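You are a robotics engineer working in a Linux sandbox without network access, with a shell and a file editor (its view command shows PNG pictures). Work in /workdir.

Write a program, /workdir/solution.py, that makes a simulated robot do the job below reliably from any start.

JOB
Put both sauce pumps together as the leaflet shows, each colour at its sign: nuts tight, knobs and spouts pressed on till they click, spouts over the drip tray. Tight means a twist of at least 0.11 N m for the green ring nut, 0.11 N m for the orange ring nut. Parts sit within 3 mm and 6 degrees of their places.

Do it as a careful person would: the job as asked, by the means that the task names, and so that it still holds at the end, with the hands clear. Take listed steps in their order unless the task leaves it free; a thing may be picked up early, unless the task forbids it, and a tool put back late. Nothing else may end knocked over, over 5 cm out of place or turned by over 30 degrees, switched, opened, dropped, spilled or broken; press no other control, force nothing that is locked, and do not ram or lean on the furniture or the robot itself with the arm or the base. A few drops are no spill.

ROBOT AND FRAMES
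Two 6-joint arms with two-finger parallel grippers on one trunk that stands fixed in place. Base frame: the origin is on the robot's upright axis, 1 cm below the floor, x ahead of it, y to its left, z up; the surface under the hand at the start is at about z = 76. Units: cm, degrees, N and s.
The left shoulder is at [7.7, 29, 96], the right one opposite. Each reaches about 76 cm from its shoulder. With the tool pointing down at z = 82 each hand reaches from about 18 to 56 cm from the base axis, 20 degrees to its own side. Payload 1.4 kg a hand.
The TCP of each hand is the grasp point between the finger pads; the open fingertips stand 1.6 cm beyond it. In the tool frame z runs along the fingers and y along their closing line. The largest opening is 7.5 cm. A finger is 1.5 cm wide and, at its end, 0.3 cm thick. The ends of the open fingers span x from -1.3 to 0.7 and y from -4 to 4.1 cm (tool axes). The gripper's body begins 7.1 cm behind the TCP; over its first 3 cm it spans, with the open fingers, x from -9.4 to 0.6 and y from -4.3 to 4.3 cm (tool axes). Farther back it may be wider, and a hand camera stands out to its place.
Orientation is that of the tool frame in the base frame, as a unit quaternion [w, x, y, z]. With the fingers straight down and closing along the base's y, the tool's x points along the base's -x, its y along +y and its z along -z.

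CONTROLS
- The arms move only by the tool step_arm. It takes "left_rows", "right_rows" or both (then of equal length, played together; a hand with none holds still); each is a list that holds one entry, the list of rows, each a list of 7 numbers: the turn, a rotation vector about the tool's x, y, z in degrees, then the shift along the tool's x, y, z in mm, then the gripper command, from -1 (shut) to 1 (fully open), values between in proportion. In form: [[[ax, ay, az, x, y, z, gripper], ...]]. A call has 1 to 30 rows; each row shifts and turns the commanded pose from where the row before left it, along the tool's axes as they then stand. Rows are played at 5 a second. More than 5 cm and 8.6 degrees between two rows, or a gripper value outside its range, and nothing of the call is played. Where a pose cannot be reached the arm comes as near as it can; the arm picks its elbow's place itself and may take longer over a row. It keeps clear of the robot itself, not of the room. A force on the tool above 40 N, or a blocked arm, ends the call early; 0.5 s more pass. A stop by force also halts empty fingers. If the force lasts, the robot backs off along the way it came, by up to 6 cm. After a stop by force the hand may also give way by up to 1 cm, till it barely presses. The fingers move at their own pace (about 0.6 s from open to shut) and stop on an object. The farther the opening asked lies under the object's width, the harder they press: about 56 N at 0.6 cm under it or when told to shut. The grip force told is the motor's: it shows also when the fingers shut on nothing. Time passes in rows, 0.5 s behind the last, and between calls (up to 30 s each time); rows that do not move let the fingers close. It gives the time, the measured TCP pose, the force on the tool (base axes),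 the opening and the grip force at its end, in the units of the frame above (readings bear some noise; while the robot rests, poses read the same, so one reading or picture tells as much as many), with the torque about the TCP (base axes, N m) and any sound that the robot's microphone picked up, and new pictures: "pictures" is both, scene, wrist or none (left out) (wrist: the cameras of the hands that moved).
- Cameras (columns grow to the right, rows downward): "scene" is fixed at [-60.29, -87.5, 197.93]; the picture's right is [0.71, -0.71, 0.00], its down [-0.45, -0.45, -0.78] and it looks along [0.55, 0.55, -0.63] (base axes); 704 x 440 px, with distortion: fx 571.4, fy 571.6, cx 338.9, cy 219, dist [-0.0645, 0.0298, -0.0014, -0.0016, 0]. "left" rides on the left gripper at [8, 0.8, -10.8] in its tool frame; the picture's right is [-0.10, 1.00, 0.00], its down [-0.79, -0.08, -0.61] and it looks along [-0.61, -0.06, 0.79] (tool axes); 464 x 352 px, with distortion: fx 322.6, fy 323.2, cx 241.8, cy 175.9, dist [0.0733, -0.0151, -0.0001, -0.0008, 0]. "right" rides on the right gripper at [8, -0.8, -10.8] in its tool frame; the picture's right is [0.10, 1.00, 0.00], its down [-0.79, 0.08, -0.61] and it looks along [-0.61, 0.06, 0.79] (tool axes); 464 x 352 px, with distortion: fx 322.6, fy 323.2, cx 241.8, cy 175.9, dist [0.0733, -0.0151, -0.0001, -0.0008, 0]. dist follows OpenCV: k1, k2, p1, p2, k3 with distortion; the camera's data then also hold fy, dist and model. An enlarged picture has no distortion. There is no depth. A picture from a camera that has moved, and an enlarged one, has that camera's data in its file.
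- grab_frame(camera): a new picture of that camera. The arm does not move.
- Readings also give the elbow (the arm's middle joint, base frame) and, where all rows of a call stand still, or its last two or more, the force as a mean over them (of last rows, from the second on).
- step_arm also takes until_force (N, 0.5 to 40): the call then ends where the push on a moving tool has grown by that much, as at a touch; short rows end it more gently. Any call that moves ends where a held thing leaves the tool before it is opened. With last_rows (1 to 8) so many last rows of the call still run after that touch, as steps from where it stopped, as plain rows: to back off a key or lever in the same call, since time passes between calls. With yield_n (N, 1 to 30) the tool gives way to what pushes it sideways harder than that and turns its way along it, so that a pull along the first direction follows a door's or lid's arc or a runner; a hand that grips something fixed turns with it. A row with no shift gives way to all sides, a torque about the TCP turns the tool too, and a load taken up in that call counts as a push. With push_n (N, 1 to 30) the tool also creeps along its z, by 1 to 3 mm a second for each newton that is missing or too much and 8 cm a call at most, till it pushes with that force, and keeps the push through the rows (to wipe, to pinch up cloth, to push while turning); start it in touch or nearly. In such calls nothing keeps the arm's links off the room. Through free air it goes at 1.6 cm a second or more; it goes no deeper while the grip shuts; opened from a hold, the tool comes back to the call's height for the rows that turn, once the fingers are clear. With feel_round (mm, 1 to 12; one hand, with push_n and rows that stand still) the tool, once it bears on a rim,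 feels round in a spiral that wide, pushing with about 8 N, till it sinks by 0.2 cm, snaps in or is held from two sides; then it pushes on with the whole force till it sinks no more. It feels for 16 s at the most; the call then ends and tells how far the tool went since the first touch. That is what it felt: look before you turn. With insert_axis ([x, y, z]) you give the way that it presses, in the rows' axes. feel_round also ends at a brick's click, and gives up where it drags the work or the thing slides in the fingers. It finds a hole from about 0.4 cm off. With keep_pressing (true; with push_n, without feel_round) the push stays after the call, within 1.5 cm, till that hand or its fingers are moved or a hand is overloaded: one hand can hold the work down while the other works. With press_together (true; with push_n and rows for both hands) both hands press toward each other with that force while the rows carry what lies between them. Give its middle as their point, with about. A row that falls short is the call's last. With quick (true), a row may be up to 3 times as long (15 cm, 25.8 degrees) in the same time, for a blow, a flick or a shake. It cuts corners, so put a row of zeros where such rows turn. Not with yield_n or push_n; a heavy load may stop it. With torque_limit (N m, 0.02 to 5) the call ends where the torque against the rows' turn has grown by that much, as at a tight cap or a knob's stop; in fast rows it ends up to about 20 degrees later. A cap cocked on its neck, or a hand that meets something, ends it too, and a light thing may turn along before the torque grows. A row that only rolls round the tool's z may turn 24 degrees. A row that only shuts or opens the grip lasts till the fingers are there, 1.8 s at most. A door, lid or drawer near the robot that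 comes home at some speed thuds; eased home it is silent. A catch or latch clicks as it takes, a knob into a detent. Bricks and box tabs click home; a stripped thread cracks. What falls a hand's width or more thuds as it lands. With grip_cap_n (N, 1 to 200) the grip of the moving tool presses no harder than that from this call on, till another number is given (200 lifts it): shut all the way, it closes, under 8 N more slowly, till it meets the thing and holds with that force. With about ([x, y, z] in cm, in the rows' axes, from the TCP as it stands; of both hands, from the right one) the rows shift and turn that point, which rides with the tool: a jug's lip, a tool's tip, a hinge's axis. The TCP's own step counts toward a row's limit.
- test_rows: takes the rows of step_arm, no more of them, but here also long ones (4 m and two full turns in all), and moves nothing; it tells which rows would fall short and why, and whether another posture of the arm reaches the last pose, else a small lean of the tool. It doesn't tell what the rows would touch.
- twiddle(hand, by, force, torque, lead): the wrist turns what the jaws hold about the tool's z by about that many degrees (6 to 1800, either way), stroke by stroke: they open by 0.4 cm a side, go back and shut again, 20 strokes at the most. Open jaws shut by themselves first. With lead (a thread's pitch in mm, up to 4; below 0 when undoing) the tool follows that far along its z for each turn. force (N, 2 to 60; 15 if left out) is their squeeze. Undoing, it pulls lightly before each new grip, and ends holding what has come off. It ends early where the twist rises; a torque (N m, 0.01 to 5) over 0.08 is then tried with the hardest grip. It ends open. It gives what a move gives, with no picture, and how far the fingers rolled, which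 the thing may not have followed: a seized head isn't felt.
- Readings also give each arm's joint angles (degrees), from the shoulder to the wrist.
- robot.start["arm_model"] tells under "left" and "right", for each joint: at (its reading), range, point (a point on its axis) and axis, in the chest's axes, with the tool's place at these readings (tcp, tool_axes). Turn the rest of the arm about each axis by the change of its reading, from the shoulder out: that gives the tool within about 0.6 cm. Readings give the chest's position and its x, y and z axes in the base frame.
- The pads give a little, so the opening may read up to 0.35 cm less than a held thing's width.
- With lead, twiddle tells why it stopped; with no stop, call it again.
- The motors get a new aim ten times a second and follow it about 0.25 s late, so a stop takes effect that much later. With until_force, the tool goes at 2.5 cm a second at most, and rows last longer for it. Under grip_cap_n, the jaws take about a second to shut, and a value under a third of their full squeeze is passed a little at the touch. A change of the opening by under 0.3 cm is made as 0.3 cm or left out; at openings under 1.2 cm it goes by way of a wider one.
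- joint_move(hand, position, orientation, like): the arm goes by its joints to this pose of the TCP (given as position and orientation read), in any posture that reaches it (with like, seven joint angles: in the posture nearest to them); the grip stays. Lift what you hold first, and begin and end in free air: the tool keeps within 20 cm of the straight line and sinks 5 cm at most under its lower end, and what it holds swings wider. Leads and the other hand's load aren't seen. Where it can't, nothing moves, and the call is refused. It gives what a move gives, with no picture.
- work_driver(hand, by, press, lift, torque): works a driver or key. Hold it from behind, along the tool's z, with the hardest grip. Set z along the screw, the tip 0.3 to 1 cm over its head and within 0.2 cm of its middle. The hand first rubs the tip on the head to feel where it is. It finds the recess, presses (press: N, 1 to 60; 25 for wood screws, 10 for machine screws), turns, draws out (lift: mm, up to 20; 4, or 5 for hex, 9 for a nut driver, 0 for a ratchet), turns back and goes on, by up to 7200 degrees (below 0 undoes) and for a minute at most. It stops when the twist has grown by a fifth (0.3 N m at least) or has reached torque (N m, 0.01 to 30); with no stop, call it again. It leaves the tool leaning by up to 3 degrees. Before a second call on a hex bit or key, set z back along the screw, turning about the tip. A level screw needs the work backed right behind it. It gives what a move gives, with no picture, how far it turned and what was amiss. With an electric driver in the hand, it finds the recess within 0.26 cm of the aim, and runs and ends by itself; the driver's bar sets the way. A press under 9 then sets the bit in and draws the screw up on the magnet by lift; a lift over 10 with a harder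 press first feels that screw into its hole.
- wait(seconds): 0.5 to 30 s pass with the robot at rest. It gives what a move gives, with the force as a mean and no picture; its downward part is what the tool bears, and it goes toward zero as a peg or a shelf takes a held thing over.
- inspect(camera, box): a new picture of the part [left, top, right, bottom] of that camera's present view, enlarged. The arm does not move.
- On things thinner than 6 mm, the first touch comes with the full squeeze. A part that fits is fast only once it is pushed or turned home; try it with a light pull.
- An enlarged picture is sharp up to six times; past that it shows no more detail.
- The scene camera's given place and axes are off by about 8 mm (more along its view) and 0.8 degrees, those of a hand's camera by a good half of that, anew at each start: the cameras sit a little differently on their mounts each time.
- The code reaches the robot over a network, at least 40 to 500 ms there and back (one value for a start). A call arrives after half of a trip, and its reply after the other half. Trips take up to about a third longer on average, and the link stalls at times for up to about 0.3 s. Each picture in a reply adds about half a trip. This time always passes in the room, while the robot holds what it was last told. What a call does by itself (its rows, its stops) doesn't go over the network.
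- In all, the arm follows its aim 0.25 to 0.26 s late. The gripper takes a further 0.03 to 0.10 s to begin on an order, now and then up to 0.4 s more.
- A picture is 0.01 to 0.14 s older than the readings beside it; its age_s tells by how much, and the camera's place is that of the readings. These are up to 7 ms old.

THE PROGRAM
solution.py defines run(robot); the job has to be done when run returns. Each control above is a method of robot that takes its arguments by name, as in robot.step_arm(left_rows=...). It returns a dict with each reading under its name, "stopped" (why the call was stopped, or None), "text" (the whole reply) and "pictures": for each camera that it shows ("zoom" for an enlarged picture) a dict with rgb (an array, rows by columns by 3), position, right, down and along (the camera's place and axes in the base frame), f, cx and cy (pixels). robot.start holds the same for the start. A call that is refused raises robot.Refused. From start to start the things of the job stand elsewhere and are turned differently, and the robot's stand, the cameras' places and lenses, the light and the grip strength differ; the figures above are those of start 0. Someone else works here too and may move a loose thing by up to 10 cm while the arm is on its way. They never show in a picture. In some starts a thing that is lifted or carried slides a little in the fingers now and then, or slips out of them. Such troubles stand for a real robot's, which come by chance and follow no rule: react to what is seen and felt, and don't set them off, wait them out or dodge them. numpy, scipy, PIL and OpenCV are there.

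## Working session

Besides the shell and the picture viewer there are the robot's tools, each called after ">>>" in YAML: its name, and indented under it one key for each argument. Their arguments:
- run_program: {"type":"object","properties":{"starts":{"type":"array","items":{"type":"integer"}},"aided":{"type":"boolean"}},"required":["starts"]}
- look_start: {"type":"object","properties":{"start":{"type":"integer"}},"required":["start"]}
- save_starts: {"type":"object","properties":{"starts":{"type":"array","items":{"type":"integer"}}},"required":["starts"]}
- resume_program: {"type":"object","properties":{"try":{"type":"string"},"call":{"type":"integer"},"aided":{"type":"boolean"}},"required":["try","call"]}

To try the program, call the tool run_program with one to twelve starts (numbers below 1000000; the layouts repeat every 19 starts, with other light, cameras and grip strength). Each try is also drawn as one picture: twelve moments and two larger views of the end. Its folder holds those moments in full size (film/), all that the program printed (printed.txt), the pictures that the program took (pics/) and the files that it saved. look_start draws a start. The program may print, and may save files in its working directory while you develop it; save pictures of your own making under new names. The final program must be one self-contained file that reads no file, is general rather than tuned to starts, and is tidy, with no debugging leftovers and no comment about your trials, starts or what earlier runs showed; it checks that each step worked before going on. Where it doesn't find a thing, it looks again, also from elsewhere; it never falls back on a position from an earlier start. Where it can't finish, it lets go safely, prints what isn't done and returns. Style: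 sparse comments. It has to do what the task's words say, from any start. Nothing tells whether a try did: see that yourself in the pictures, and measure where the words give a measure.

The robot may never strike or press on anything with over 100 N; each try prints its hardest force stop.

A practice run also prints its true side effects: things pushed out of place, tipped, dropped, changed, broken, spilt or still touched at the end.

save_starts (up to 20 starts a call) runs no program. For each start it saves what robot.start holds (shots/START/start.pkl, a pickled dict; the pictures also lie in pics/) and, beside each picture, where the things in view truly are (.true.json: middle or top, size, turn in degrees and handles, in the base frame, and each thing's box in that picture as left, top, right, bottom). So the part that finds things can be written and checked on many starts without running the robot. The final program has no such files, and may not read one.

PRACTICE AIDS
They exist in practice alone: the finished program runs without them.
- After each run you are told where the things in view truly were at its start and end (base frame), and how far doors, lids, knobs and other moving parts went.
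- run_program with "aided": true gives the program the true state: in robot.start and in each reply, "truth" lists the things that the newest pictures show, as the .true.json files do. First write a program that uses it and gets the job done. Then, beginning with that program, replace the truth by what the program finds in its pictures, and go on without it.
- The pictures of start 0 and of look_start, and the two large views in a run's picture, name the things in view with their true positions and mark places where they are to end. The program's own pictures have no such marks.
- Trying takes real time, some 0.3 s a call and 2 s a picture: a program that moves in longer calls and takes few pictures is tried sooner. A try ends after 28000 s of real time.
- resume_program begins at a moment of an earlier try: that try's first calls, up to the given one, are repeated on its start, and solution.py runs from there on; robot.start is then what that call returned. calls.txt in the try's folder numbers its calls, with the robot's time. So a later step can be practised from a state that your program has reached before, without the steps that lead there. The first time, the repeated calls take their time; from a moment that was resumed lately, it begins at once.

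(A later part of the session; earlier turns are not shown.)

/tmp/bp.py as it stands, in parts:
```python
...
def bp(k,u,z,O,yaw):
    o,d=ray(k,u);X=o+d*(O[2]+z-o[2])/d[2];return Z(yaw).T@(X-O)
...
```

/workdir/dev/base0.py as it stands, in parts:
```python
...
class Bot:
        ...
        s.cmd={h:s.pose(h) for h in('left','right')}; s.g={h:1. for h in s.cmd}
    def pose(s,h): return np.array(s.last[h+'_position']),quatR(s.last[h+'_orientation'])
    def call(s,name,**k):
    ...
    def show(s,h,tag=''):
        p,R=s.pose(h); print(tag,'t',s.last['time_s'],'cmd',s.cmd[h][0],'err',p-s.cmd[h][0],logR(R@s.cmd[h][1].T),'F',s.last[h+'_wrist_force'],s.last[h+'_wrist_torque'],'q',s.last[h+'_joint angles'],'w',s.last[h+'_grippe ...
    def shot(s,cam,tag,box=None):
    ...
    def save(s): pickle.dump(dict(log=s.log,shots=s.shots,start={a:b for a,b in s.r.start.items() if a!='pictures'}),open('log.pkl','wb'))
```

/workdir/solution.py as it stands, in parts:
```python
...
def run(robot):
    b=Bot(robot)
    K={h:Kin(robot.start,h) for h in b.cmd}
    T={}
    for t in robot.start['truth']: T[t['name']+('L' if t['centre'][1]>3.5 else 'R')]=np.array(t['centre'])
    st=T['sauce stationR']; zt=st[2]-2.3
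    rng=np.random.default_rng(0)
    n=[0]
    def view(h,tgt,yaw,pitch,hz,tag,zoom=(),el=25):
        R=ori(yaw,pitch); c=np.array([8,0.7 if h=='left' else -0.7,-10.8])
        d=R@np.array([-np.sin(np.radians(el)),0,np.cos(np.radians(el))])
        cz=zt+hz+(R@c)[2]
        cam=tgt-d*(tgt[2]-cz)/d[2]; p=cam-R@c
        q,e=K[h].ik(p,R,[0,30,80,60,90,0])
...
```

View /tmp/m.png

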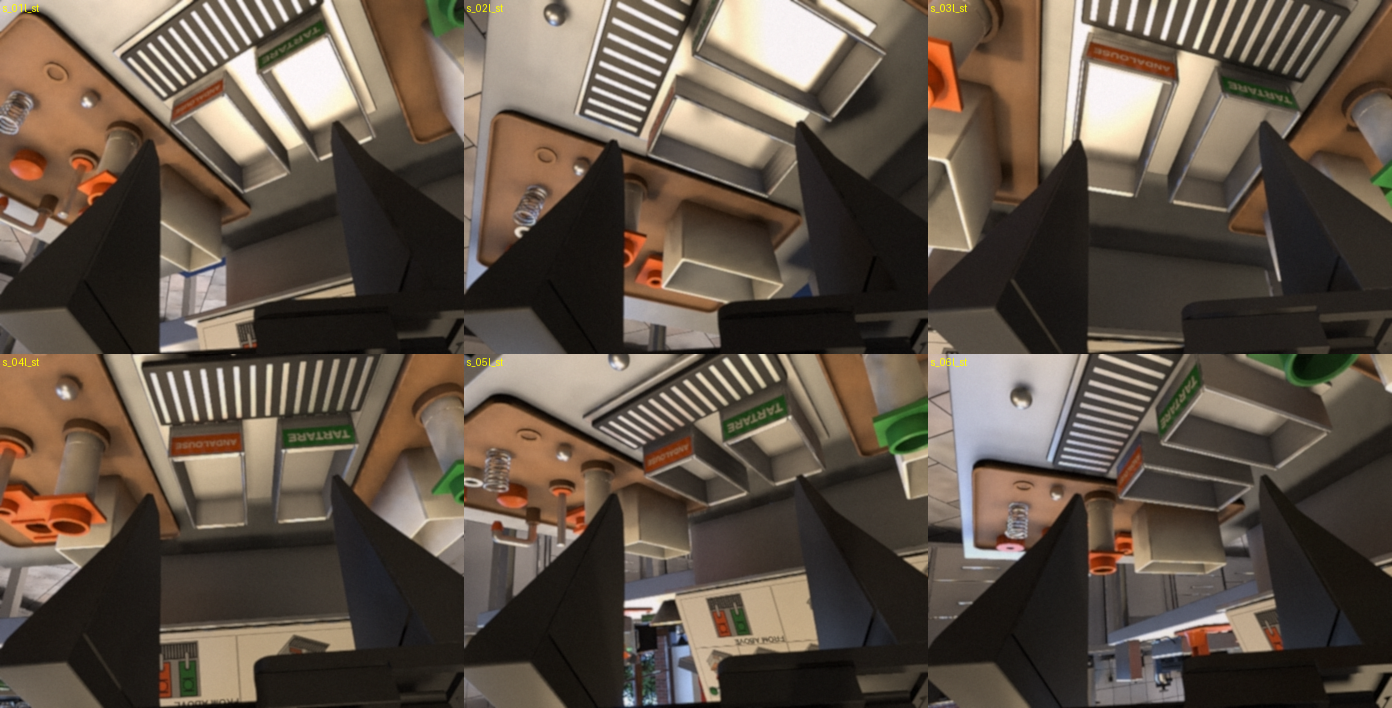

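```bash
cd /workdir && mkdir -p src && cat > src/a_geometry.py <<'E'
import cv2
import numpy as np
from scipy.spatial import ConvexHull
from scipy.spatial.transform import Rotation

X, Y, Z = np.eye(3)
SIDE = {"left": 1, "right": -1}
COLOUR = {"left": "green", "right": "orange"}


# ---------------------------------------------------------------- poses (4 x 4, cm)

def norm(v):
    return np.linalg.norm(v, axis=-1)


def unit(v):
    v = np.asarray(v, float)
    return v / np.maximum(norm(v), 1e-9)[..., None]


def pose(p=(0, 0, 0), R=None):
    T = np.eye(4)
    T[:3, 3] = p
    if R is not None:
        T[:3, :3] = R
    return T


def shift(x=0.0, y=0.0, z=0.0):
    return pose((x, y, z))


def exp_rot(w):
    return cv2.Rodrigues(np.array(w, float))[0]


def log_rot(R):
    return Rotation.from_matrix(R).as_rotvec()


def turn(axis, degrees):
    return pose(R=exp_rot(np.radians(degrees) * axis))


def inv(T):
    return pose(-T[:3, :3].T @ T[:3, 3], T[:3, :3].T)


def apply(T, points):
    return np.asarray(points, float) @ T[:3, :3].T + T[:3, 3]


def nudged(T, d):
    """T shifted by d[:3] and turned by d[3:] (radians), in its own axes."""
    return T @ pose(d[:3], exp_rot(d[3:]))


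def between(A, B):
    D = inv(A) @ B
    return np.r_[D[:3, 3], log_rot(D[:3, :3])]


def yaw_of(T):
    return np.degrees(np.arctan2(T[1, 0], T[0, 0]))


def tilt_of(T):
    return np.degrees(np.arccos(np.clip(T[2, 2], -1, 1)))


def wrap(angle, period=360.0):
    return (angle + period / 2) % period - period / 2


def ring(r, z, n, x=0.0, y=0.0):
    a = 2 * np.pi * (np.arange(n) + 0.5) / n
    return np.c_[x + r * np.cos(a), y + r * np.sin(a), np.full(n, z)]


def corners(x0, x1, y0, y1, z):
    return np.array([[x0, y0, z], [x1, y0, z], [x1, y1, z], [x0, y1, z]], float)


class Solid:
    """A convex body, kept as the planes of its faces."""

    def __init__(self, points):
        self.points = np.array(points, float)
        self.planes = np.unique(ConvexHull(self.points).equations.round(5), axis=0)
        self.centre = (self.points.min(0) + self.points.max(0)) / 2
        self.radius = norm(self.points - self.centre).max()

    def distance(self, points):
        return (points @ self.planes[:, :3].T + self.planes[:, 3]).max(-1)

    def hides(self, eye, points, grow):
        hidden = np.zeros(len(points), bool)
        rays = points - eye
        near = norm(np.cross(unit(rays), self.centre - eye)) < self.radius + abs(grow)
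        if near.any():
            height = self.planes[:, :3] @ eye + self.planes[:, 3] - grow
            rate = rays[near] @ self.planes[:, :3].T + 1e-12
            t = -height / rate
            enter = np.where(rate < 0, t, 0).max(1)
            leave = np.where(rate > 0, t, 1).min(1)
            hidden[near] = np.maximum(enter, 0) < np.minimum(leave, 1)
        return hidden


class Shape:
    """Edges to match in pictures, and solids for hiding and clearance."""

    def __init__(self, spacing=0.15):
        self.spacing = spacing
        self.samples = np.zeros((0, 10))
        self.solids = []
        self.paint = np.zeros((0, 3))
        self.curves = 0

    def add(self, points, along, radius=0.0, slope=0.0, side=0.0):
        rows = np.zeros((len(points), 10))
        rows[:, :3], rows[:, 3:6] = points, unit(along)
        rows[:, 6], rows[:, 7], rows[:, 8], rows[:, 9] = radius, slope, side, self.curves
        self.samples = np.r_[self.samples, rows]
        self.curves += 1

    def spread(self, a, b, trim):
        a, b = np.array(a, float), np.array(b, float)
        end = unit(b - a) * trim
        return np.linspace(a + end, b - end, max(2, int(norm(b - a) / self.spacing)))

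    def line(self, a, b, trim=0.15):
        self.add(self.spread(a, b, trim), np.subtract(b, a))

    def frame(self, x0, x1, y0, y1, z, trim=0.15):
        c = corners(x0, x1, y0, y1, z)
        for i in range(4):
            self.line(c[i - 1], c[i], trim)

    def posts(self, x0, x1, y0, y1, z0, z1, trim=0.12):
        for a, b in zip(corners(x0, x1, y0, y1, z0), corners(x0, x1, y0, y1, z1)):
            self.line(a, b, trim)

    def circle(self, r, z, x=0.0, y=0.0):
        n = max(16, int(2 * np.pi * r / min(self.spacing, 0.15)))
        self.add(ring(r, z, n, x, y), np.cross(Z, ring(1, 0, n)))

    def limbs(self, centres, along, radius, slope=0.0):
        for side in (1, -1):
            self.add(centres, along, radius, slope, side)

    def box(self, x0, x1, y0, y1, z0, z1):
        self.solids.append(Solid(np.r_[corners(x0, x1, y0, y1, z0), corners(x0, x1, y0, y1, z1)]))

    def walls(self, x0, x1, y0, y1, z0, z1, thick):
        self.box(x0, x0 + thick, y0, y1, z0, z1)
        self.box(x1 - thick, x1, y0, y1, z0, z1)
        self.box(x0, x1, y0, y0 + thick, z0, z1)
        self.box(x0, x1, y1 - thick, y1, z0, z1)

    def cone(self, r0, z0, r1, z1, x=0.0, y=0.0, outline=True):
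        self.solids.append(Solid(np.r_[ring(r0, z0, 16, x, y), ring(r1, z1, 16, x, y)]))
        if outline:
            centres = self.spread((x, y, z0), (x, y, z1), 0.1)
            radii = np.interp(centres[:, 2], [z0, z1], [r0, r1])
            self.limbs(centres, Z, radii, (r0 - r1) / (z1 - z0))

    def cylinder(self, r, z0, z1, x=0.0, y=0.0, outline=True):
        self.cone(r, z0, r, z1, x, y, outline)

    def edges(self, eye):
        """Points, tangents and a mask of the edges that exist as seen from eye."""
        s = self.samples
        points, along, radius, slope, side = s[:, :3], s[:, 3:6], s[:, 6:7], s[:, 7:8], s[:, 8:9]
        height = ((eye - points) * along).sum(1, keepdims=True)
        out = eye - points - height * along
        cos = (radius - slope * height) / np.maximum(norm(out), 1e-6)[:, None]
        real = np.abs(cos[:, 0]) < 0.98
        cos = np.clip(cos, -1, 1)
        normal = cos * unit(out) + side * np.sqrt(1 - cos ** 2) * np.cross(along, unit(out))
        return points + radius * normal, unit(along - slope * normal), real


class Sphere(Shape):
    def __init__(self, radius):
        super().__init__()
        self.radius = radius
        self.circle(radius, 0)
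        levels = np.radians([-70, -35, 0, 35, 70])
        self.solids.append(Solid(np.vstack([ring(radius * np.cos(a), radius * (1 + np.sin(a)), 8) for a in levels])))

    def edges(self, eye):
        view = eye - self.radius * Z
        sin = self.radius / norm(view)
        u = unit(np.cross(view, [0.3, 0.9, -0.3]))
        axes = np.array([u, np.cross(unit(view), u), unit(view)])
        points = self.radius * (Z + sin * unit(view)) + np.sqrt(1 - sin ** 2) * self.samples[:, :3] @ axes
        return points, self.samples[:, 3:6] @ axes, np.ones(len(points), bool)
E
cat > dev/shapes_fit.py <<'E'
G0=dict(pl_z=0.6,dr_x0=-9.35,dr_x1=-3.7,dr_y=8.5,dr_z=1.3,s_x0=-8.75,s_x1=-4.25,s_p=1.06,s_w=0.18,s_z=1.33,pk_x=3.1,pk_y=4.6,pk_a=6.45,pk_b=3.25,pk_t=0.3,pk_z=4.6,sg_b=3.0,sg_z0=2.1,sg_z1=4.05,sg_x=-3.35,
 j_a=6.0,j_b=2.8,j_t=0.22,j_z=8.5,
 l_a=6.1,l_b=2.9,l_z0=0.7,l_z1=1.4,l_hx=2.2,l_hr=1.65,l_sx=-4.0,l_sr=1.15,l_si=0.62,l_sz=2.8,l_r0=2.15,l_r1=2.5,l_ry=2.0,l_rz=1.7,
 b_r=1.48,b_nr=1.5,b_ri=1.25,b_f=2.0,b_z0=7.95,b_z1=8.4,b_z=9.7,
 p_r=1.12,p_h=1.0,p_rr=0.5,p_z=8.5,p_rt=0.33,p_zc=8.3,
 n_r=1.93,n_z=1.7,n_ri=0.6,c_r=1.1,c_ri=0.62,c_z=1.6,k_r=1.7,k_z=1.6,k_top=2.4,sp_r=1.08,
 o_r=0.58,o_z=5.45,o_l=5.0,o_b=0.9,o_nr=0.72,o_nz1=4.2,o_nz0=3.0,o_nzm=3.6,o_nr0=0.45,
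 t_x0=-14.2,t_x1=20.9,t_y0=-11.0,t_y1=13.8,t_z=0.8,t_br=2.0,t_bi=1.68,t_bz=1.0,t_by=-6.8,t_pr=1.6,t_pi=1.28,t_pz=0.8,t_ox=2.6,t_oy=10.2,t_or=1.02,t_oz=2.3,t_ax=-9.0,t_ay=-7.3,t_ar=0.95,t_ai=0.68,t_az=0.25)
class NS:
    def __init__(s,d): s.__dict__.update(d)
def make(kind,G):
    g=NS(G); s=Shape()
    if kind=='station':
        s=Shape(0.3)
        s.box(-10.1,10.1,-9.2,9.2,0,g.pl_z)
        s.box(g.dr_x0,g.dr_x1,-g.dr_y,g.dr_y,g.pl_z,g.dr_z); s.frame(g.dr_x0,g.dr_x1,-g.dr_y,g.dr_y,g.dr_z,0.4); s.frame(g.dr_x0,g.dr_x1,-g.dr_y,g.dr_y,g.pl_z,0.4)
        for i in range(-7,8):
            y=i*g.s_p
            for d in(-g.s_w,g.s_w): s.add(np.linspace([g.s_x0+.5,y+d,g.s_z],[g.s_x1-.5,y+d,g.s_z],4),X)
        for x in (g.s_x0,g.s_x1): s.add(np.array([[x,i*g.s_p,g.s_z] for i in range(-7,8)]),Y)
        for y in(-g.pk_y,g.pk_y):
            r=(g.pk_x-g.pk_a,g.pk_x+g.pk_a,y-g.pk_b,y+g.pk_b)
            s.walls(*r,g.pl_z,g.pk_z,g.pk_t); s.frame(*r,g.pk_z,0.3); s.posts(*r,g.pl_z,g.pk_z,0.4); s.frame(*r,g.pl_z,0.3)
            c=[[g.sg_x,y-g.sg_b,g.sg_z0],[g.sg_x,y+g.sg_b,g.sg_z0],[g.sg_x,y+g.sg_b,g.sg_z1],[g.sg_x,y-g.sg_b,g.sg_z1]]
            for i in range(4): s.line(c[i-1],c[i],0.2)
    if kind in('trayL','trayR'):
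        m=1 if kind=='trayL' else -1; s=Shape(0.6)
        r=(g.t_x0,g.t_x1,*sorted([m*g.t_y0,m*g.t_y1]))
        s.frame(*r,g.t_z,2); s.walls(*r,-0.5,g.t_z,0.4)
        for x,y,ro,ri,z in [(0,g.t_by,g.t_br,g.t_bi,g.t_bz),(0,0,g.t_pr,g.t_pi,g.t_pz),(g.t_ox,g.t_oy,g.t_or,0,g.t_oz),(g.t_ax,g.t_ay,g.t_ar,g.t_ai,g.t_az)]:
            s.cylinder(ro,0,z,x,m*y,z>0.5); s.circle(ro,z,x,m*y)
            if z>.5: s.circle(ro,0,x,m*y)
            if ri: s.circle(ri,z,x,m*y)
    if kind=='jar':
        s=Shape(0.25); r=(-g.j_a,g.j_a,-g.j_b,g.j_b)
        s.walls(*r,0,g.j_z,g.j_t); s.frame(*r,g.j_z,0.4); s.frame(*r,0,0.5); s.frame(-g.j_a+g.j_t,g.j_a-g.j_t,-g.j_b+g.j_t,g.j_b-g.j_t,g.j_z,0.3); s.posts(-g.j_a+.06,g.j_a-.06,-g.j_b+.06,g.j_b-.06,0,g.j_z,0.4)
    if kind=='lid':
        r=(-g.l_a,g.l_a,-g.l_b,g.l_b)
        s.box(*r,g.l_z0,g.l_z1); s.frame(*r,g.l_z0); s.frame(*r,g.l_z1); s.posts(*r,g.l_z0,g.l_z1)
        s.circle(g.l_hr,g.l_z1,g.l_hx); s.cylinder(g.l_sr,g.l_z1,g.l_sz,g.l_sx); s.circle(g.l_sr,g.l_z1,g.l_sx); s.circle(g.l_sr,g.l_sz,g.l_sx); s.circle(g.l_si,g.l_sz,g.l_sx)
        for m in(-1,1):
            a,b=sorted([g.l_hx+m*g.l_r0,g.l_hx+m*g.l_r1]); s.box(a,b,-g.l_ry,g.l_ry,g.l_z1,g.l_rz)
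            for x in(a,b):
                for z in(g.l_z1,g.l_rz): s.line((x,-g.l_ry,z),(x,g.l_ry,z))
    if kind=='barrel':
        r=(-g.b_f,g.b_f,-g.b_f,g.b_f)
        s.cylinder(g.b_r,0.3,g.b_z0); s.box(*r,g.b_z0,g.b_z1); s.frame(*r,g.b_z0); s.frame(*r,g.b_z1)
        s.cylinder(g.b_nr,g.b_z1,g.b_z); s.circle(g.b_nr,g.b_z1); s.circle(g.b_nr,g.b_z); s.circle(g.b_ri,g.b_z)
    if kind=='piston':
        s.cylinder(g.p_r,0.2,g.p_h); s.circle(g.p_r,g.p_h); s.cylinder(g.p_rr,g.p_h+.3,g.p_zc); s.circle(g.p_rt,g.p_z); s.circle(g.p_rr,g.p_zc); s.cone(g.p_rr,g.p_zc,g.p_rt,g.p_z,outline=False)
    if kind=='nut':
        s.cylinder(g.n_r,0,g.n_z); s.circle(g.n_r,0); s.circle(g.n_r,g.n_z); s.circle(g.n_ri,g.n_z)
    if kind=='collar':
        s.cylinder(g.c_r,0,g.c_z); s.circle(g.c_r,0); s.circle(g.c_r,g.c_z); s.circle(g.c_ri,g.c_z)
    if kind=='knob':
        s.cylinder(g.k_r,0,g.k_z); s.circle(g.k_r,0); s.circle(g.k_r,g.k_z)
        h=g.k_top-g.k_z; R=(g.k_r**2+h*h)/2/h; a=np.linspace(0.1,0.95,12)*np.arcsin(g.k_r/R)
        s.limbs(np.outer(g.k_top-R+R*np.cos(a),Z),Z,R*np.sin(a),1/np.tan(a))
        s.solids.append(Solid(np.vstack([ring(R*np.sin(b),g.k_top-R+R*np.cos(b),16) for b in np.array([.2,.6,1])*np.arcsin(g.k_r/R)])))
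    if kind=='spring':
        s.cylinder(g.sp_r,0,4.0,outline=False); s.circle(g.sp_r,3.92)
    if kind=='ball': s=Sphere(0.8)
    if kind=='spout':
        s.cylinder(g.o_r,0.3,g.o_z-g.o_b)
        s.limbs(s.spread((-g.o_b,0,g.o_z),(-g.o_l+g.o_b,0,g.o_z),0),X,g.o_r)
        s.solids.append(Solid(np.r_[ring(g.o_r,-.4,12,g.o_z),ring(g.o_r,-g.o_l+.4,12,g.o_z)][:,::-1]))
        a=np.linspace(0.1,np.pi/2-.1,8)
        for x,m in((-g.o_b,1),(-g.o_l+g.o_b,-1)):
            s.limbs(np.c_[x+m*g.o_b*np.cos(a),0*a,g.o_z-g.o_b+g.o_b*np.sin(a)],np.c_[-m*np.sin(a),0*a,np.cos(a)],g.o_r)
        s.cylinder(g.o_r,g.o_nz1,g.o_z-.4,-g.o_l,outline=False); s.cylinder(g.o_r,g.o_z-g.o_b,g.o_z-.4,outline=False)
        s.cylinder(g.o_nr,g.o_nzm,g.o_nz1,-g.o_l); s.circle(g.o_nr,g.o_nz1,-g.o_l); s.cone(g.o_nr0,g.o_nz0,g.o_nr,g.o_nzm,-g.o_l); s.circle(g.o_nr0,g.o_nz0,-g.o_l)
    return s
def hand_solids(w):
    out=[]
    for m in(1,-1):
        def sec(x0,x1,t,z): return corners(x0,x1,m*w/2,m*(w/2+t),z)
        out.append(Solid(np.r_[sec(-0.7,0.65,0.3,1.6),sec(-4.8,0.75,1.45,-3.0),sec(-5,0.8,2.2,-5.7)]))
        out.append(Solid(np.r_[sec(-4.8,-4.7,1.45,-3.0),sec(-8.9,-4.7,2.2,-5.2),sec(-8.9,0.8,2.2,-5.8)]))
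    out.append(Solid(np.r_[corners(-9.4,0.7,-4.3,4.3,-5.7),corners(-9.4,0.7,-4.3,4.3,-7.6)]))
    return out
E
cat > dev/ba.py <<'E'
import pickle,sys,json,glob
from PIL import Image
exec(open('/workdir/src/a_geometry.py').read()); exec(open('/workdir/dev/shapes_fit.py').read())
np.set_printoptions(precision=2,suppress=True,linewidth=200)
def quatT(p,q): return pose(p,Rotation.from_quat([*q[1:],q[0]]).as_matrix())
class Pic:
    def __init__(s,rgb,d):
        s.rgb=rgb; s.f=d['f']; s.c=np.array([d['cx'],d['cy']])
        U,_,V=np.linalg.svd(np.array([d['right'],d['down'],d['along']]).T); s.T0=pose(d['position'],U@V)
        im=rgb.astype(np.float32)
        ch=im@np.array([[.33,.34,.33],[.9,-.9,0],[.3,.3,-.6]],np.float32).T
        ch=cv2.GaussianBlur(ch,(0,0),0.7); lev=cv2.GaussianBlur(ch[...,0],(0,0),8)[...,None]+30
        s.gx=cv2.Scharr(ch,-1,1,0)/32/lev; s.gy=cv2.Scharr(ch,-1,0,1)/32/lev
    def proj(s,v): return v[:,:2]/v[:,2:]*s.f+s.c
    def profile(s,u,n,R):
        t=np.c_[-n[:,1],n[:,0]]; d=np.arange(-R,R+.01,0.5); a=0;b=0
        for o in(-1.5,0,1.5):
            m=(u[:,None]+o*t[:,None]+d[None,:,None]*n[:,None]).astype(np.float32)
            gx=cv2.remap(s.gx,m,None,cv2.INTER_CUBIC); gy=cv2.remap(s.gy,m,None,cv2.INTER_CUBIC)
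            a=a+gx*n[:,0,None,None]+gy*n[:,1,None,None]; b=b+gx*t[:,0,None,None]+gy*t[:,1,None,None]
        return d,norm(a)/3,norm(b)/3
    def match(s,u,n,R,sig):
        d,a,b=s.profile(u,n,R)
        pk=(a[:,1:-1]>a[:,:-2])&(a[:,1:-1]>=a[:,2:])&(a[:,1:-1]>0.012)&(b[:,1:-1]<0.45*a[:,1:-1])
        sc=pk*np.minimum(a[:,1:-1],0.06)**0.7*np.exp(-d[1:-1]**2/2/sig**2)
        k=sc.argmax(1)+1; i=np.arange(len(u))
        off=0.5*(a[i,k-1]-a[i,k+1])/(a[i,k-1]-2*a[i,k]+a[i,k+1]-1e-12)
        return d[k]+0.5*np.clip(off,-1,1),(sc.max(1)>0)*np.minimum(a[i,k]/0.04,1)
def visible(pic,C,objs,shapes,hand,gap=3):
    out={}
    for k,(kind,T) in objs.items():
        eye=apply(inv(T),C[:3,3]); P,t,ok=shapes[kind].edges(eye)
        W=apply(T,P); v=apply(inv(C),W); u=pic.proj(v); H,Wd=pic.rgb.shape[:2]
        ok=ok&(v[:,2]>2)&(u[:,0]>4)&(u[:,0]<Wd-5)&(u[:,1]>4)&(u[:,1]<H-5)
        i=np.nonzero(ok)[0]
        if not len(i): continue
        _,j=np.unique(np.c_[(u[i]//gap),shapes[kind].samples[i,9]],axis=0,return_index=True); i=np.sort(i[j])
        for k2,(kind2,T2) in objs.items():
            I=inv(T2); e=apply(I,C[:3,3])
            for so in shapes[kind2].solids:
                if len(i): i=i[~so.hides(e,apply(I,W[i]),-0.04 if k2==k or kind2.startswith('tray') else 0.06)]
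        if hand:
            I=inv(C@hand[0]); e=apply(I,C[:3,3])
            for so in hand[1]:
                if len(i): i=i[~so.hides(e,apply(I,W[i]),0.45)]
        if len(i): out[k]=i
    return out
def geo(pic,C,T,shape,i,fs=1):
    P,t,_=shape.edges(apply(inv(T),C[:3,3])); M=inv(C)@T
    v=apply(M,P[i]); tv=t[i]@M[:3,:3].T
    u=v[:,:2]/v[:,2:]*pic.f*fs+pic.c; d=unit(tv[:,:2]-v[:,:2]/v[:,2:]*tv[:,2:]); n=np.c_[d[:,1],-d[:,0]]
    g=np.c_[n,-(n*v[:,:2]).sum(1)/v[:,2]]*pic.f*fs/v[:,2:]
    go=g@M[:3,:3]
    return u,n,-np.c_[g,np.cross(v,g)],np.c_[go,np.cross(P[i],go)]
def draw(pic,C,objs,shapes,hand,fs=1,S=1):
    im=cv2.resize(pic.rgb,None,fx=S,fy=S,interpolation=cv2.INTER_CUBIC)
    for k,i in visible(pic,C,objs,shapes,hand).items():
        u,n,_,_=geo(pic,C,objs[k][1],shapes[objs[k][0]],i,fs)
        for p in (u+.5)*S-.5: cv2.circle(im,(int(p[0]*16),int(p[1]*16)),12,(255,0,255),-1,cv2.LINE_AA,4)
    if hand:
        for so in hand[1][:1]+hand[1][2:3]:
            v=apply(hand[0],so.points); u=cv2.convexHull((pic.proj(v[v[:,2]>1])*S).astype(np.int32)); cv2.polylines(im,[u],True,(0,255,255))
    return im
def load(run):
    L=pickle.load(open(run+'/log.pkl','rb')); V={}
    for s in L['shots']:
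        if s['cam']=='scene': continue
        p=Pic(np.array(Image.open(f"{run}/s_{s['tag']}.png")),s['pic']); p.tag=s['tag']; h=s['cam']
        tool=quatT(s['state'][h+'_position'],s['state'][h+'_orientation'])
        v=V.setdefault(s['tag'].split('_')[0],dict(C=p.T0.copy(),C0=p.T0,pics=[],h=h,state=s['state'],cmd=s['cmd'][h],tool=tool,hand=(inv(p.T0)@tool,hand_solids(s['state'][h+'_gripper_width']))))
        v['pics'].append(p)
    return L,V
def fitcam(v,objs,shapes,search=40):
    pic=v['pics'][0]; C0=v['C'].copy(); best=None
    vis=visible(pic,C0,objs,shapes,v['hand'],5)
    gs=[geo(pic,C0,objs[k][1],shapes[objs[k][0]],i) for k,i in vis.items()]
    u=np.vstack([g[0] for g in gs]); n=np.vstack([g[1] for g in gs])
    maps=[]
    for a in np.arange(8)*np.pi/8:
        m=norm(pic.gx*np.cos(a)+pic.gy*np.sin(a))-1.5*norm(-pic.gx*np.sin(a)+pic.gy*np.cos(a)); m=np.clip(m/0.05,0,1).astype(np.float32)
        maps.append(np.pad(cv2.GaussianBlur(m,(0,0),1.5)-cv2.GaussianBlur(m,(0,0),8),search))
    b=np.round(np.arctan2(n[:,1],n[:,0])/(np.pi/8)).astype(int)%8; acc=0
    for (x,y),k in zip(np.round(u).astype(int),b): acc=acc+maps[k][y:y+2*search+1,x:x+2*search+1]
    pk=np.argwhere(acc==cv2.dilate(acc,np.ones((7,7)))); pk=sorted(pk,key=lambda p:-acc[tuple(p)])[:3]
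    for y,x in pk:
        C=nudged(C0,np.array([0,0,0,(y-search)/pic.f,-(x-search)/pic.f,0])*0.92)
        for sig in(6,5,4,3,2.5,2,1.5,1.2):
            if sig in(6,3): vis=visible(pic,C,objs,shapes,v['hand'],5)
            gs=[geo(pic,C,objs[k][1],shapes[objs[k][0]],i) for k,i in vis.items()]
            u,n,J=[np.vstack([g[j] for g in gs]) for j in range(3)]
            r,w0=pic.match(u,n,2.5*sig,sig); d=np.zeros(6); Pi=np.diag(1/np.array([1,1,1,.06,.06,.04])**2)*sig**2*4
            for it in range(3):
                w=w0/(1+((r-J@d)/(sig*.5))**2); d=np.linalg.solve(J.T@(J*w[:,None])+Pi,J.T@(w*r)+Pi@between(C,C0))
            C=nudged(C,d)
        if best is None or w.mean()>best[0]: best=(w.mean(),C)
    v['C']=best[1]; return best[0]
def truth_objs(truth):
    objs={}
    st=[t for t in truth if t['name']=='sauce station'][0]
    for t in truth:
        kind=t['name'].split()[-1]; T=pose([*t['centre'][:2],t['foot_top_z'][0]])@turn(Z,t['yaw']+90)
        k=kind+('' if kind=='station' else 'L' if kind+'L' not in objs else 'R'); objs[k]=(kind,T)
    for s,m in(('L',1),('R',-1)):
        T=objs['piston'+s][1]; objs['tray'+s]=('tray'+s,T.copy())
        for kind,x,y in(('knob',-3.5,5.3),('nut',-9,9.8),('spout',2.6,10.2)):
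            objs.setdefault(kind+s,(kind,T@shift(x,m*y)))
    return objs
E
cat > /tmp/r1.py <<'E'
exec(open('/workdir/dev/ba.py').read())
L,V=load('/workdir/runs/004_start1'); objs=truth_objs(L['start']['truth'])
shapes={k:make(k,G0) for k,_ in objs.values()}
for k,v in V.items():
    sc=fitcam(v,objs,shapes); d=between(v['C0'],v['C']); print(k,round(sc,2),d[:3],np.degrees(d[3:]))
pickle.dump({k:v['C'] for k,v in V.items()},open('/tmp/cams.pkl','wb'))
ims=[draw(V[k]['pics'][0],V[k]['C'],objs,shapes,V[k]['hand']) for k in('01l','04l','09l','27l','36r','41r')]
Image.fromarray(np.vstack([np.hstack(ims[:3]),np.hstack(ims[3:])])).save('/tmp/m.png')
E
time python3 /tmp/r1.py
```

```text
01l 0.28 [-0.05 -0.07  0.51] [-1.73 -0.33  0.88]
02l 0.29 [-0.7   0.45  0.41] [-0.97  0.75  2.11]
03l 0.38 [-0.22 -0.37  0.48] [-1.71 -0.86  1.  ]
04l 0.34 [-0.24 -0.02  0.25] [-1.47 -0.78  1.16]
05l 0.34 [-0.52  0.05  0.23] [-2.01 -0.13  2.09]
06l 0.34 [-0.13 -0.38  0.59] [-2.54 -0.26  2.73]
07l 0.39 [-0.05  0.59  0.35] [0.   0.58 2.24]
08l 0.32 [-0.39 -0.42  0.3 ] [-1.97  0.67  0.51]
09l 0.48 [ 0.14 -0.29  0.16] [-2.69 -0.85  1.61]
10l 0.44 [ 0.3  -0.21  0.03] [-2.08 -1.56  0.81]
11l 0.39 [ 0.69  0.06 -0.04] [-1.98 -0.69  1.56]
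12l 0.47 [ 0.4  -0.15  0.04] [-1.26 -1.95  0.05]
13l 0.43 [-0.19  0.16  0.37] [-0.89  0.94  3.03]
14l 0.42 [0.19 0.01 0.06] [-2.48 -0.96  1.41]
15l 0.51 [ 0.82  0.12 -0.12] [-0.35 -2.7   0.3 ]
16l 0.34 [ 0.    0.69 -0.02] [-0.3   0.95  1.61]
17l 0.47 [ 0.32  0.36 -0.09] [-0.21  0.18  3.28]
18l 0.39 [0.36 0.15 0.02] [-0.53 -0.2   2.77]
19l 0.45 [0.47 0.12 0.05] [-0.76 -1.48 -0.49]
20l 0.44 [ 0.1  -0.31  0.29] [-2.49 -0.9   1.36]
21l 0.35 [0.17 0.44 0.19] [-0.73 -0.04  2.65]
22l 0.4 [0.23 0.14 0.03] [-0.21 -1.39 -0.24]
23l 0.45 [ 0.17 -0.28  0.12] [-2.53 -0.8   1.59]
24l 0.3 [ 0.24  0.33 -0.61] [-0.56 -0.17  1.78]
25l 0.4 [ 0.38  0.19 -0.04] [-0.41 -1.59 -0.35]
26l 0.44 [ 0.1  -0.44  0.28] [-2.68 -0.13  2.04]
27l 0.39 [ 0.47 -0.25 -0.16] [-0.9  -0.29  3.21]
28l 0.42 [ 0.48  0.25 -0.01] [-0.71 -1.47 -0.32]
29l 0.43 [ 0.25 -0.06  0.28] [-2.13 -0.77  1.86]
30l 0.31 [ 0.78 -0.41  0.26] [-0.82 -0.67  2.07]
31l 0.43 [ 0.49  0.3  -0.17] [-0.07 -1.84 -0.61]
32l 0.44 [ 0.16 -0.    0.25] [-2.08 -0.95  1.61]
33l 0.37 [ 0.25 -0.02 -0.08] [-1.03 -0.12  3.12]
34l 0.42 [ 0.38  0.06 -0.36] [-0.15 -1.66 -0.47]
35r 0.38 [-0.11  0.01  0.02] [ 1.79 -0.16 -1.28]
36r 0.27 [-0.08  0.74  0.26] [ 1.62 -0.77 -0.22]
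37r 0.42 [ 0.06  0.05 -0.36] [ 2.19  0.03 -1.74]
38r 0.37 [ 0.08 -0.2   0.15] [ 1.95  0.97 -0.28]
39r 0.33 [-0.   -0.19  0.01] [1.75 1.15 0.05]
40r 0.42 [ 0.36  0.28 -0.48] [ 1.24  0.16 -1.04]
41r 0.48 [ 0.55  0.17 -0.57] [ 1.59  0.11 -0.48]
42r 0.46 [ 0.22  0.23 -0.27] [ 0.57 -0.29 -1.25]
43r 0.44 [ 0.34  0.28 -0.29] [1.37 1.23 0.06]
44r 0.46 [ 0.42  0.18 -0.13] [-0.2  -0.1  -1.27]
45r 0.42 [-0.06  0.16 -0.39] [ 1.11 -0.17 -1.4 ]
real	0m40.356s
user	0m38.536s
sys	0m1.839s
```

View /tmp/m.png

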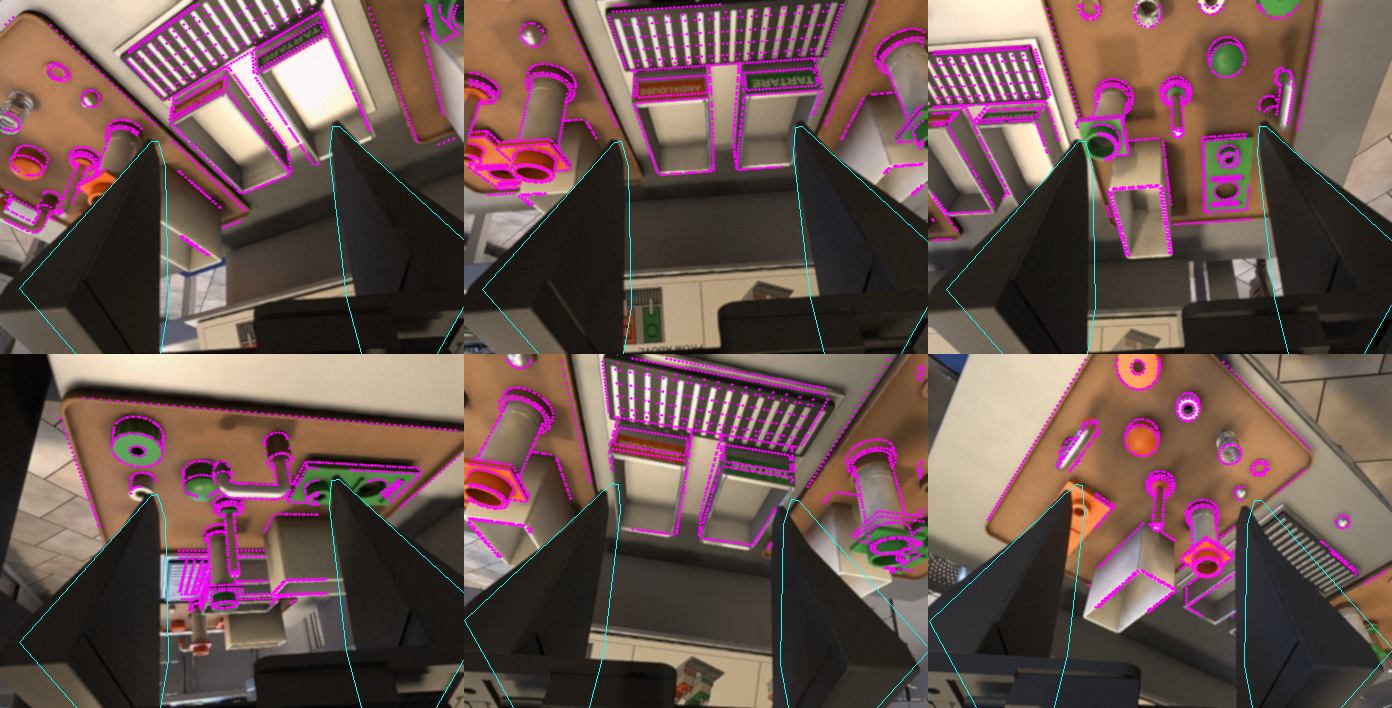

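```bash
cd /workdir && cat >> dev/ba.py <<'E'
KNOWN='j_a j_b j_z l_a l_b l_sz b_f b_z p_z n_z c_r c_z k_r k_top pk_z t_by'.split()
def bundle(V,objs,G,sigs,obj0=None):
    names=list(G); ok=list(objs); vk=list(V); obj0=obj0 or dict(objs); fs={'left':1.,'right':1.,'scene':1.}
    oc=6*len(vk); gc=oc+3*len(ok); fc=gc+len(names); N=fc+3
    for sig in sigs:
        shapes={k:make(k,G) for k,_ in objs.values()}; dep={k:[] for k in shapes}
        pre=dict(station=('pl','dr','s','pk','sg'),trayL=('t',),trayR=('t',),jar=('j',),lid=('l',),barrel=('b',),piston=('p',),nut=('n',),collar=('c',),knob=('k',),spring=('sp',),spout=('o',),ball=())
        for k in shapes:
            for j,nm in enumerate(names):
                if nm.split('_')[0] in pre[k]:
                    for e in(1e-4,-1e-4):
                        s2=make(k,{**G,nm:G[nm]+e})
                        if s2.samples.shape==shapes[k].samples.shape: dep[k].append((j,s2,e)); break
        H=np.zeros((N,N)); b=np.zeros(N); res=[]
        for iv,v in enumerate(V.values()):
            for pic in v['pics']:
                f=fs[v['h']]
                for k,i in visible(pic,v['C'],objs,shapes,v['hand']).items():
                    kind,T=objs[k]; u,n,Jc,Jo=geo(pic,v['C'],T,shapes[kind],i,f)
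                    sg=sig*max(1,(pic.f/norm(v['C'][:3,3]-T[:3,3])/14)**(0.8 if sig>1.3 else 0.3))
                    r,w=pic.match(u,n,np.ceil(2.5*sg),sg); w=w/(1+(r/(sg*.5))**2); res.append(r[w>0])
                    Jg=[((geo(pic,v['C'],T,s2,i,f)[0]-u)*n).sum(1)/e for j,s2,e in dep[kind]]
                    J=np.c_[Jc,Jo[:,[0,1,5]],np.array(Jg).reshape(-1,len(i)).T,((u-pic.c)*n).sum(1)]
                    idx=np.r_[6*iv+np.arange(6),oc+3*ok.index(k)+np.arange(3),[gc+j for j,_,_ in dep[kind]],fc+list(fs).index(v['h'])].astype(int)
                    w=w*0.5
                    H[np.ix_(idx,idx)]+=J.T@(J*w[:,None]); b[idx]+=J.T@(w*r)
            idx=6*iv+np.arange(6); P=1/np.array([1,1,1,.05,.05,.05])**2; H[idx,idx]+=P; b[idx]+=P*between(v['C'],v['C0'])
        for io,k in enumerate(ok):
            idx=oc+3*io+np.arange(3); P=1/np.array([.04,.04,.008] if not k.startswith(('knob','spout','nutR')) else [.5,.5,.05])**2; H[idx,idx]+=P; b[idx]+=P*between(objs[k][1],obj0[k][1])[[0,1,5]]
        for j,nm in enumerate(names):
            P=1/(0.02 if nm in KNOWN else 0.1)**2; H[gc+j,gc+j]+=P; b[gc+j]+=P*(G0[nm]-G[nm])
        for j,h in enumerate(fs): H[fc+j,fc+j]+=1e4; b[fc+j]+=1e4*(1-fs[h])
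        d=np.linalg.solve(H,b)*1.3
        for iv,v in enumerate(V.values()): v['C']=nudged(v['C'],d[6*iv:6*iv+6])
        for io,k in enumerate(ok): e=d[oc+3*io:][:3]; objs[k]=(objs[k][0],nudged(objs[k][1],[e[0],e[1],0,0,0,e[2]]))
        for j,nm in enumerate(names): G[nm]+=d[gc+j]
        for j,h in enumerate(fs): fs[h]+=d[fc+j]
        res=np.concatenate(res); print(sig,len(res),np.median(abs(res)).round(3),{h:round(f,4) for h,f in fs.items()},flush=True)
    return fs
E
cat > /tmp/r2.py <<'E'
exec(open('/workdir/dev/ba.py').read())
L,V=load('/workdir/runs/004_start1'); objs=truth_objs(L['start']['truth'])
for k,C in pickle.load(open('/tmp/cams.pkl','rb')).items(): V[k]['C']=C
for v in V.values():
    if v['h']=='right': v['hand']=(shift(-0.5,0.05)@v['hand'][0],v['hand'][1])
pics=[Pic(np.array(Image.open(f'/workdir/runs/002_start1/pics/{i:03d}_zoom.png')),json.load(open(f'/workdir/runs/002_start1/pics/{i:03d}_zoom.json'))) for i in range(7,12)]
g={};exec(open('/tmp/bp.py').read().split('def ray')[0],g);x=g['x']
C=pose(pics[0].T0[:3,3]+x[:3],exp_rot(x[3:])@pics[0].T0[:3,:3])
V['sc']=dict(C=C,C0=C,pics=pics,h='scene',hand=None)
G=dict(G0)
fs=bundle(V,objs,G,[3,3,2.5,2.5,2,2,2,1.5,1.5,1.5,1.2,1.2,1.2,1,1])
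print({k:round(float(v),3) for k,v in G.items()})
pickle.dump((G,objs,{k:v['C'] for k,v in V.items()},fs),open('/workdir/dev/ba1.pkl','wb'))
for k,(kind,T) in objs.items():
    if k!='station': M=inv(objs['tray'+k[-1]][1])@T; print(k,M[:3,3],round(yaw_of(M),1),end='; ')
shapes={k:make(k,G) for k,_ in objs.values()}
ims=[draw(p,V['sc']['C'],objs,shapes,None,fs['scene']) for p in pics[:4]]
Image.fromarray(np.vstack([np.hstack(ims[:2]),np.hstack(ims[2:])])).save('/tmp/m.png')
E
time python3 /tmp/r2.py
```

```text
[-0.2   0.23 -0.44 -0.    0.   -0.  ] [ 0.1   0.33  1.93 -0.55 -0.    0.07 -1.9  -0.05 -1.17  2.02  0.05  1.01 -0.51 -1.54  1.36 -1.25 -1.35  6.42 -0.64 -2.08  2.47 -4.8  -0.2   0.23 -0.44]
3 71447 0.976 {'left': np.float64(0.9979), 'right': np.float64(1.0059), 'scene': np.float64(1.0016)}
3 71559 0.763 {'left': np.float64(0.9968), 'right': np.float64(1.0089), 'scene': np.float64(1.0016)}
2.5 71395 0.66 {'left': np.float64(0.9967), 'right': np.float64(1.0102), 'scene': np.float64(1.0016)}
2.5 68747 0.573 {'left': np.float64(0.9967), 'right': np.float64(1.0099), 'scene': np.float64(1.0013)}
2 69664 0.537 {'left': np.float64(0.9967), 'right': np.float64(1.0095), 'scene': np.float64(1.002)}
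2 70411 0.519 {'left': np.float64(0.9973), 'right': np.float64(1.0087), 'scene': np.float64(1.0019)}
2 69401 0.494 {'left': np.float64(0.998), 'right': np.float64(1.0076), 'scene': np.float64(1.0014)}
1.5 66630 0.466 {'left': np.float64(0.9987), 'right': np.float64(1.0064), 'scene': np.float64(1.001)}
1.5 68162 0.46 {'left': np.float64(0.9994), 'right': np.float64(1.0058), 'scene': np.float64(1.0012)}
1.5 68616 0.459 {'left': np.float64(0.9997), 'right': np.float64(1.0051), 'scene': np.float64(1.0012)}
1.2 65960 0.433 {'left': np.float64(0.9999), 'right': np.float64(1.0043), 'scene': np.float64(1.0007)}
1.2 66538 0.424 {'left': np.float64(1.0), 'right': np.float64(1.0037), 'scene': np.float64(1.0005)}
1.2 63552 0.401 {'left': np.float64(0.9999), 'right': np.float64(1.0032), 'scene': np.float64(1.0003)}
1 64342 0.405 {'left': np.float64(0.9997), 'right': np.float64(1.0028), 'scene': np.float64(1.0)}
1 65328 0.402 {'left': np.float64(0.9995), 'right': np.float64(1.0023), 'scene': np.float64(0.9997)}
{'pl_z': 0.647, 'dr_x0': -9.45, 'dr_x1': -3.783, 'dr_y': 8.713, 'dr_z': 1.336, 's_x0': -8.801, 's_x1': -3.808, 's_p': 1.056, 's_w': 0.163, 's_z': 1.363, 'pk_x': 3.179, 'pk_y': 4.792, 'pk_a': 6.572, 'pk_b': 3.22, 'pk_t': 0.3, 'pk_z': 4.536, 'sg_b': 2.997, 'sg_z0': 2.063, 'sg_z1': 3.907, 'sg_x': -3.326, 'j_a': 6.009, 'j_b': 2.805, 'j_t': 0.299, 'j_z': 8.427, 'l_a': 6.101, 'l_b': 2.903, 'l_z0': 0.657, 'l_z1': 1.426, 'l_hx': 2.128, 'l_hr': 1.513, 'l_sx': -4.007, 'l_sr': 1.181, 'l_si': 0.663, 'l_sz': 2.72, 'l_r0': 2.2, 'l_r1': 2.363, 'l_ry': 2.0, 'l_rz': 1.778, 'b_r': 1.512, 'b_nr': 1.49, 'b_ri': 1.175, 'b_f': 2.003, 'b_z0': 7.82, 'b_z1': 8.251, 'b_z': 9.595, 'p_r': 1.256, 'p_h': 0.975, 'p_rr': 0.502, 'p_z': 8.482, 'p_rt': 0.354, 'p_zc': 8.314, 'n_r': 1.951, 'n_z': 1.575, 'n_ri': 0.501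, 'c_r': 1.101, 'c_ri': 0.535, 'c_z': 1.539, 'k_r': 1.688, 'k_z': 1.85, 'k_top': 2.407, 'sp_r': 1.091, 'o_r': 0.586, 'o_z': 5.531, 'o_l': 5.016, 'o_b': 1.077, 'o_nr': 0.688, 'o_nz1': 4.552, 'o_nz0': 3.089, 'o_nzm': 3.674, 'o_nr0': 0.424, 't_x0': -14.003, 't_x1': 20.809, 't_y0': -11.237, 't_y1': 13.678, 't_z': 0.757, 't_br': 1.993, 't_bi': 1.642, 't_bz': 1.13, 't_by': -6.81, 't_pr': 1.597, 't_pi': 1.303, 't_pz': 0.921, 't_ox': 2.499, 't_oy': 10.424, 't_or': 1.015, 't_oz': 2.312, 't_ax': -9.006, 't_ay': -7.311, 't_ar': 1.016, 't_ai': 0.704, 't_az': 0.202}
jarL [12.05 -4.82  0.  ] 0.0; lidL [12.02  5.72  0.  ] 0.0; barrelL [-0.   -6.82  0.  ] 0.0; ballL [-10.18 -23.3   -0.5 ] -64.6; springL [-9.   -1.82  0.  ] 0.4; pistonL [-0.  0.  0.] 0.4; collarL [-9.01  3.7   0.  ] 0.4; jarR [12.02  4.78  0.  ] -0.0; lidR [12.02 -5.75  0.  ] -0.2; barrelR [0.   6.79 0.  ] -0.3; ballR [-5.52  7.93  0.  ] -5.4; springR [-8.98  1.79  0.  ] -0.4; pistonR [ 0.   -0.01  0.  ] -0.4; collarR [-9.01 -3.7   0.  ] -0.4; nutL [-9.03  9.71  0.  ] 0.4; trayL [0. 0. 0.] -0.0; knobL [-3.51  5.21  0.  ] 0.4; spoutL [ 2.46 10.43  0.  ] 0.2; trayR [0. 0. 0.] -0.0; knobR [-3.5  -5.24  0.  ] -0.4; nutR [-9.03 -9.73  0.  ] -0.4; spoutR [  2.47 -10.41   0.  ] 0.1; 
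real	1m33.006s
user	1m32.804s
sys	0m0.323s
```

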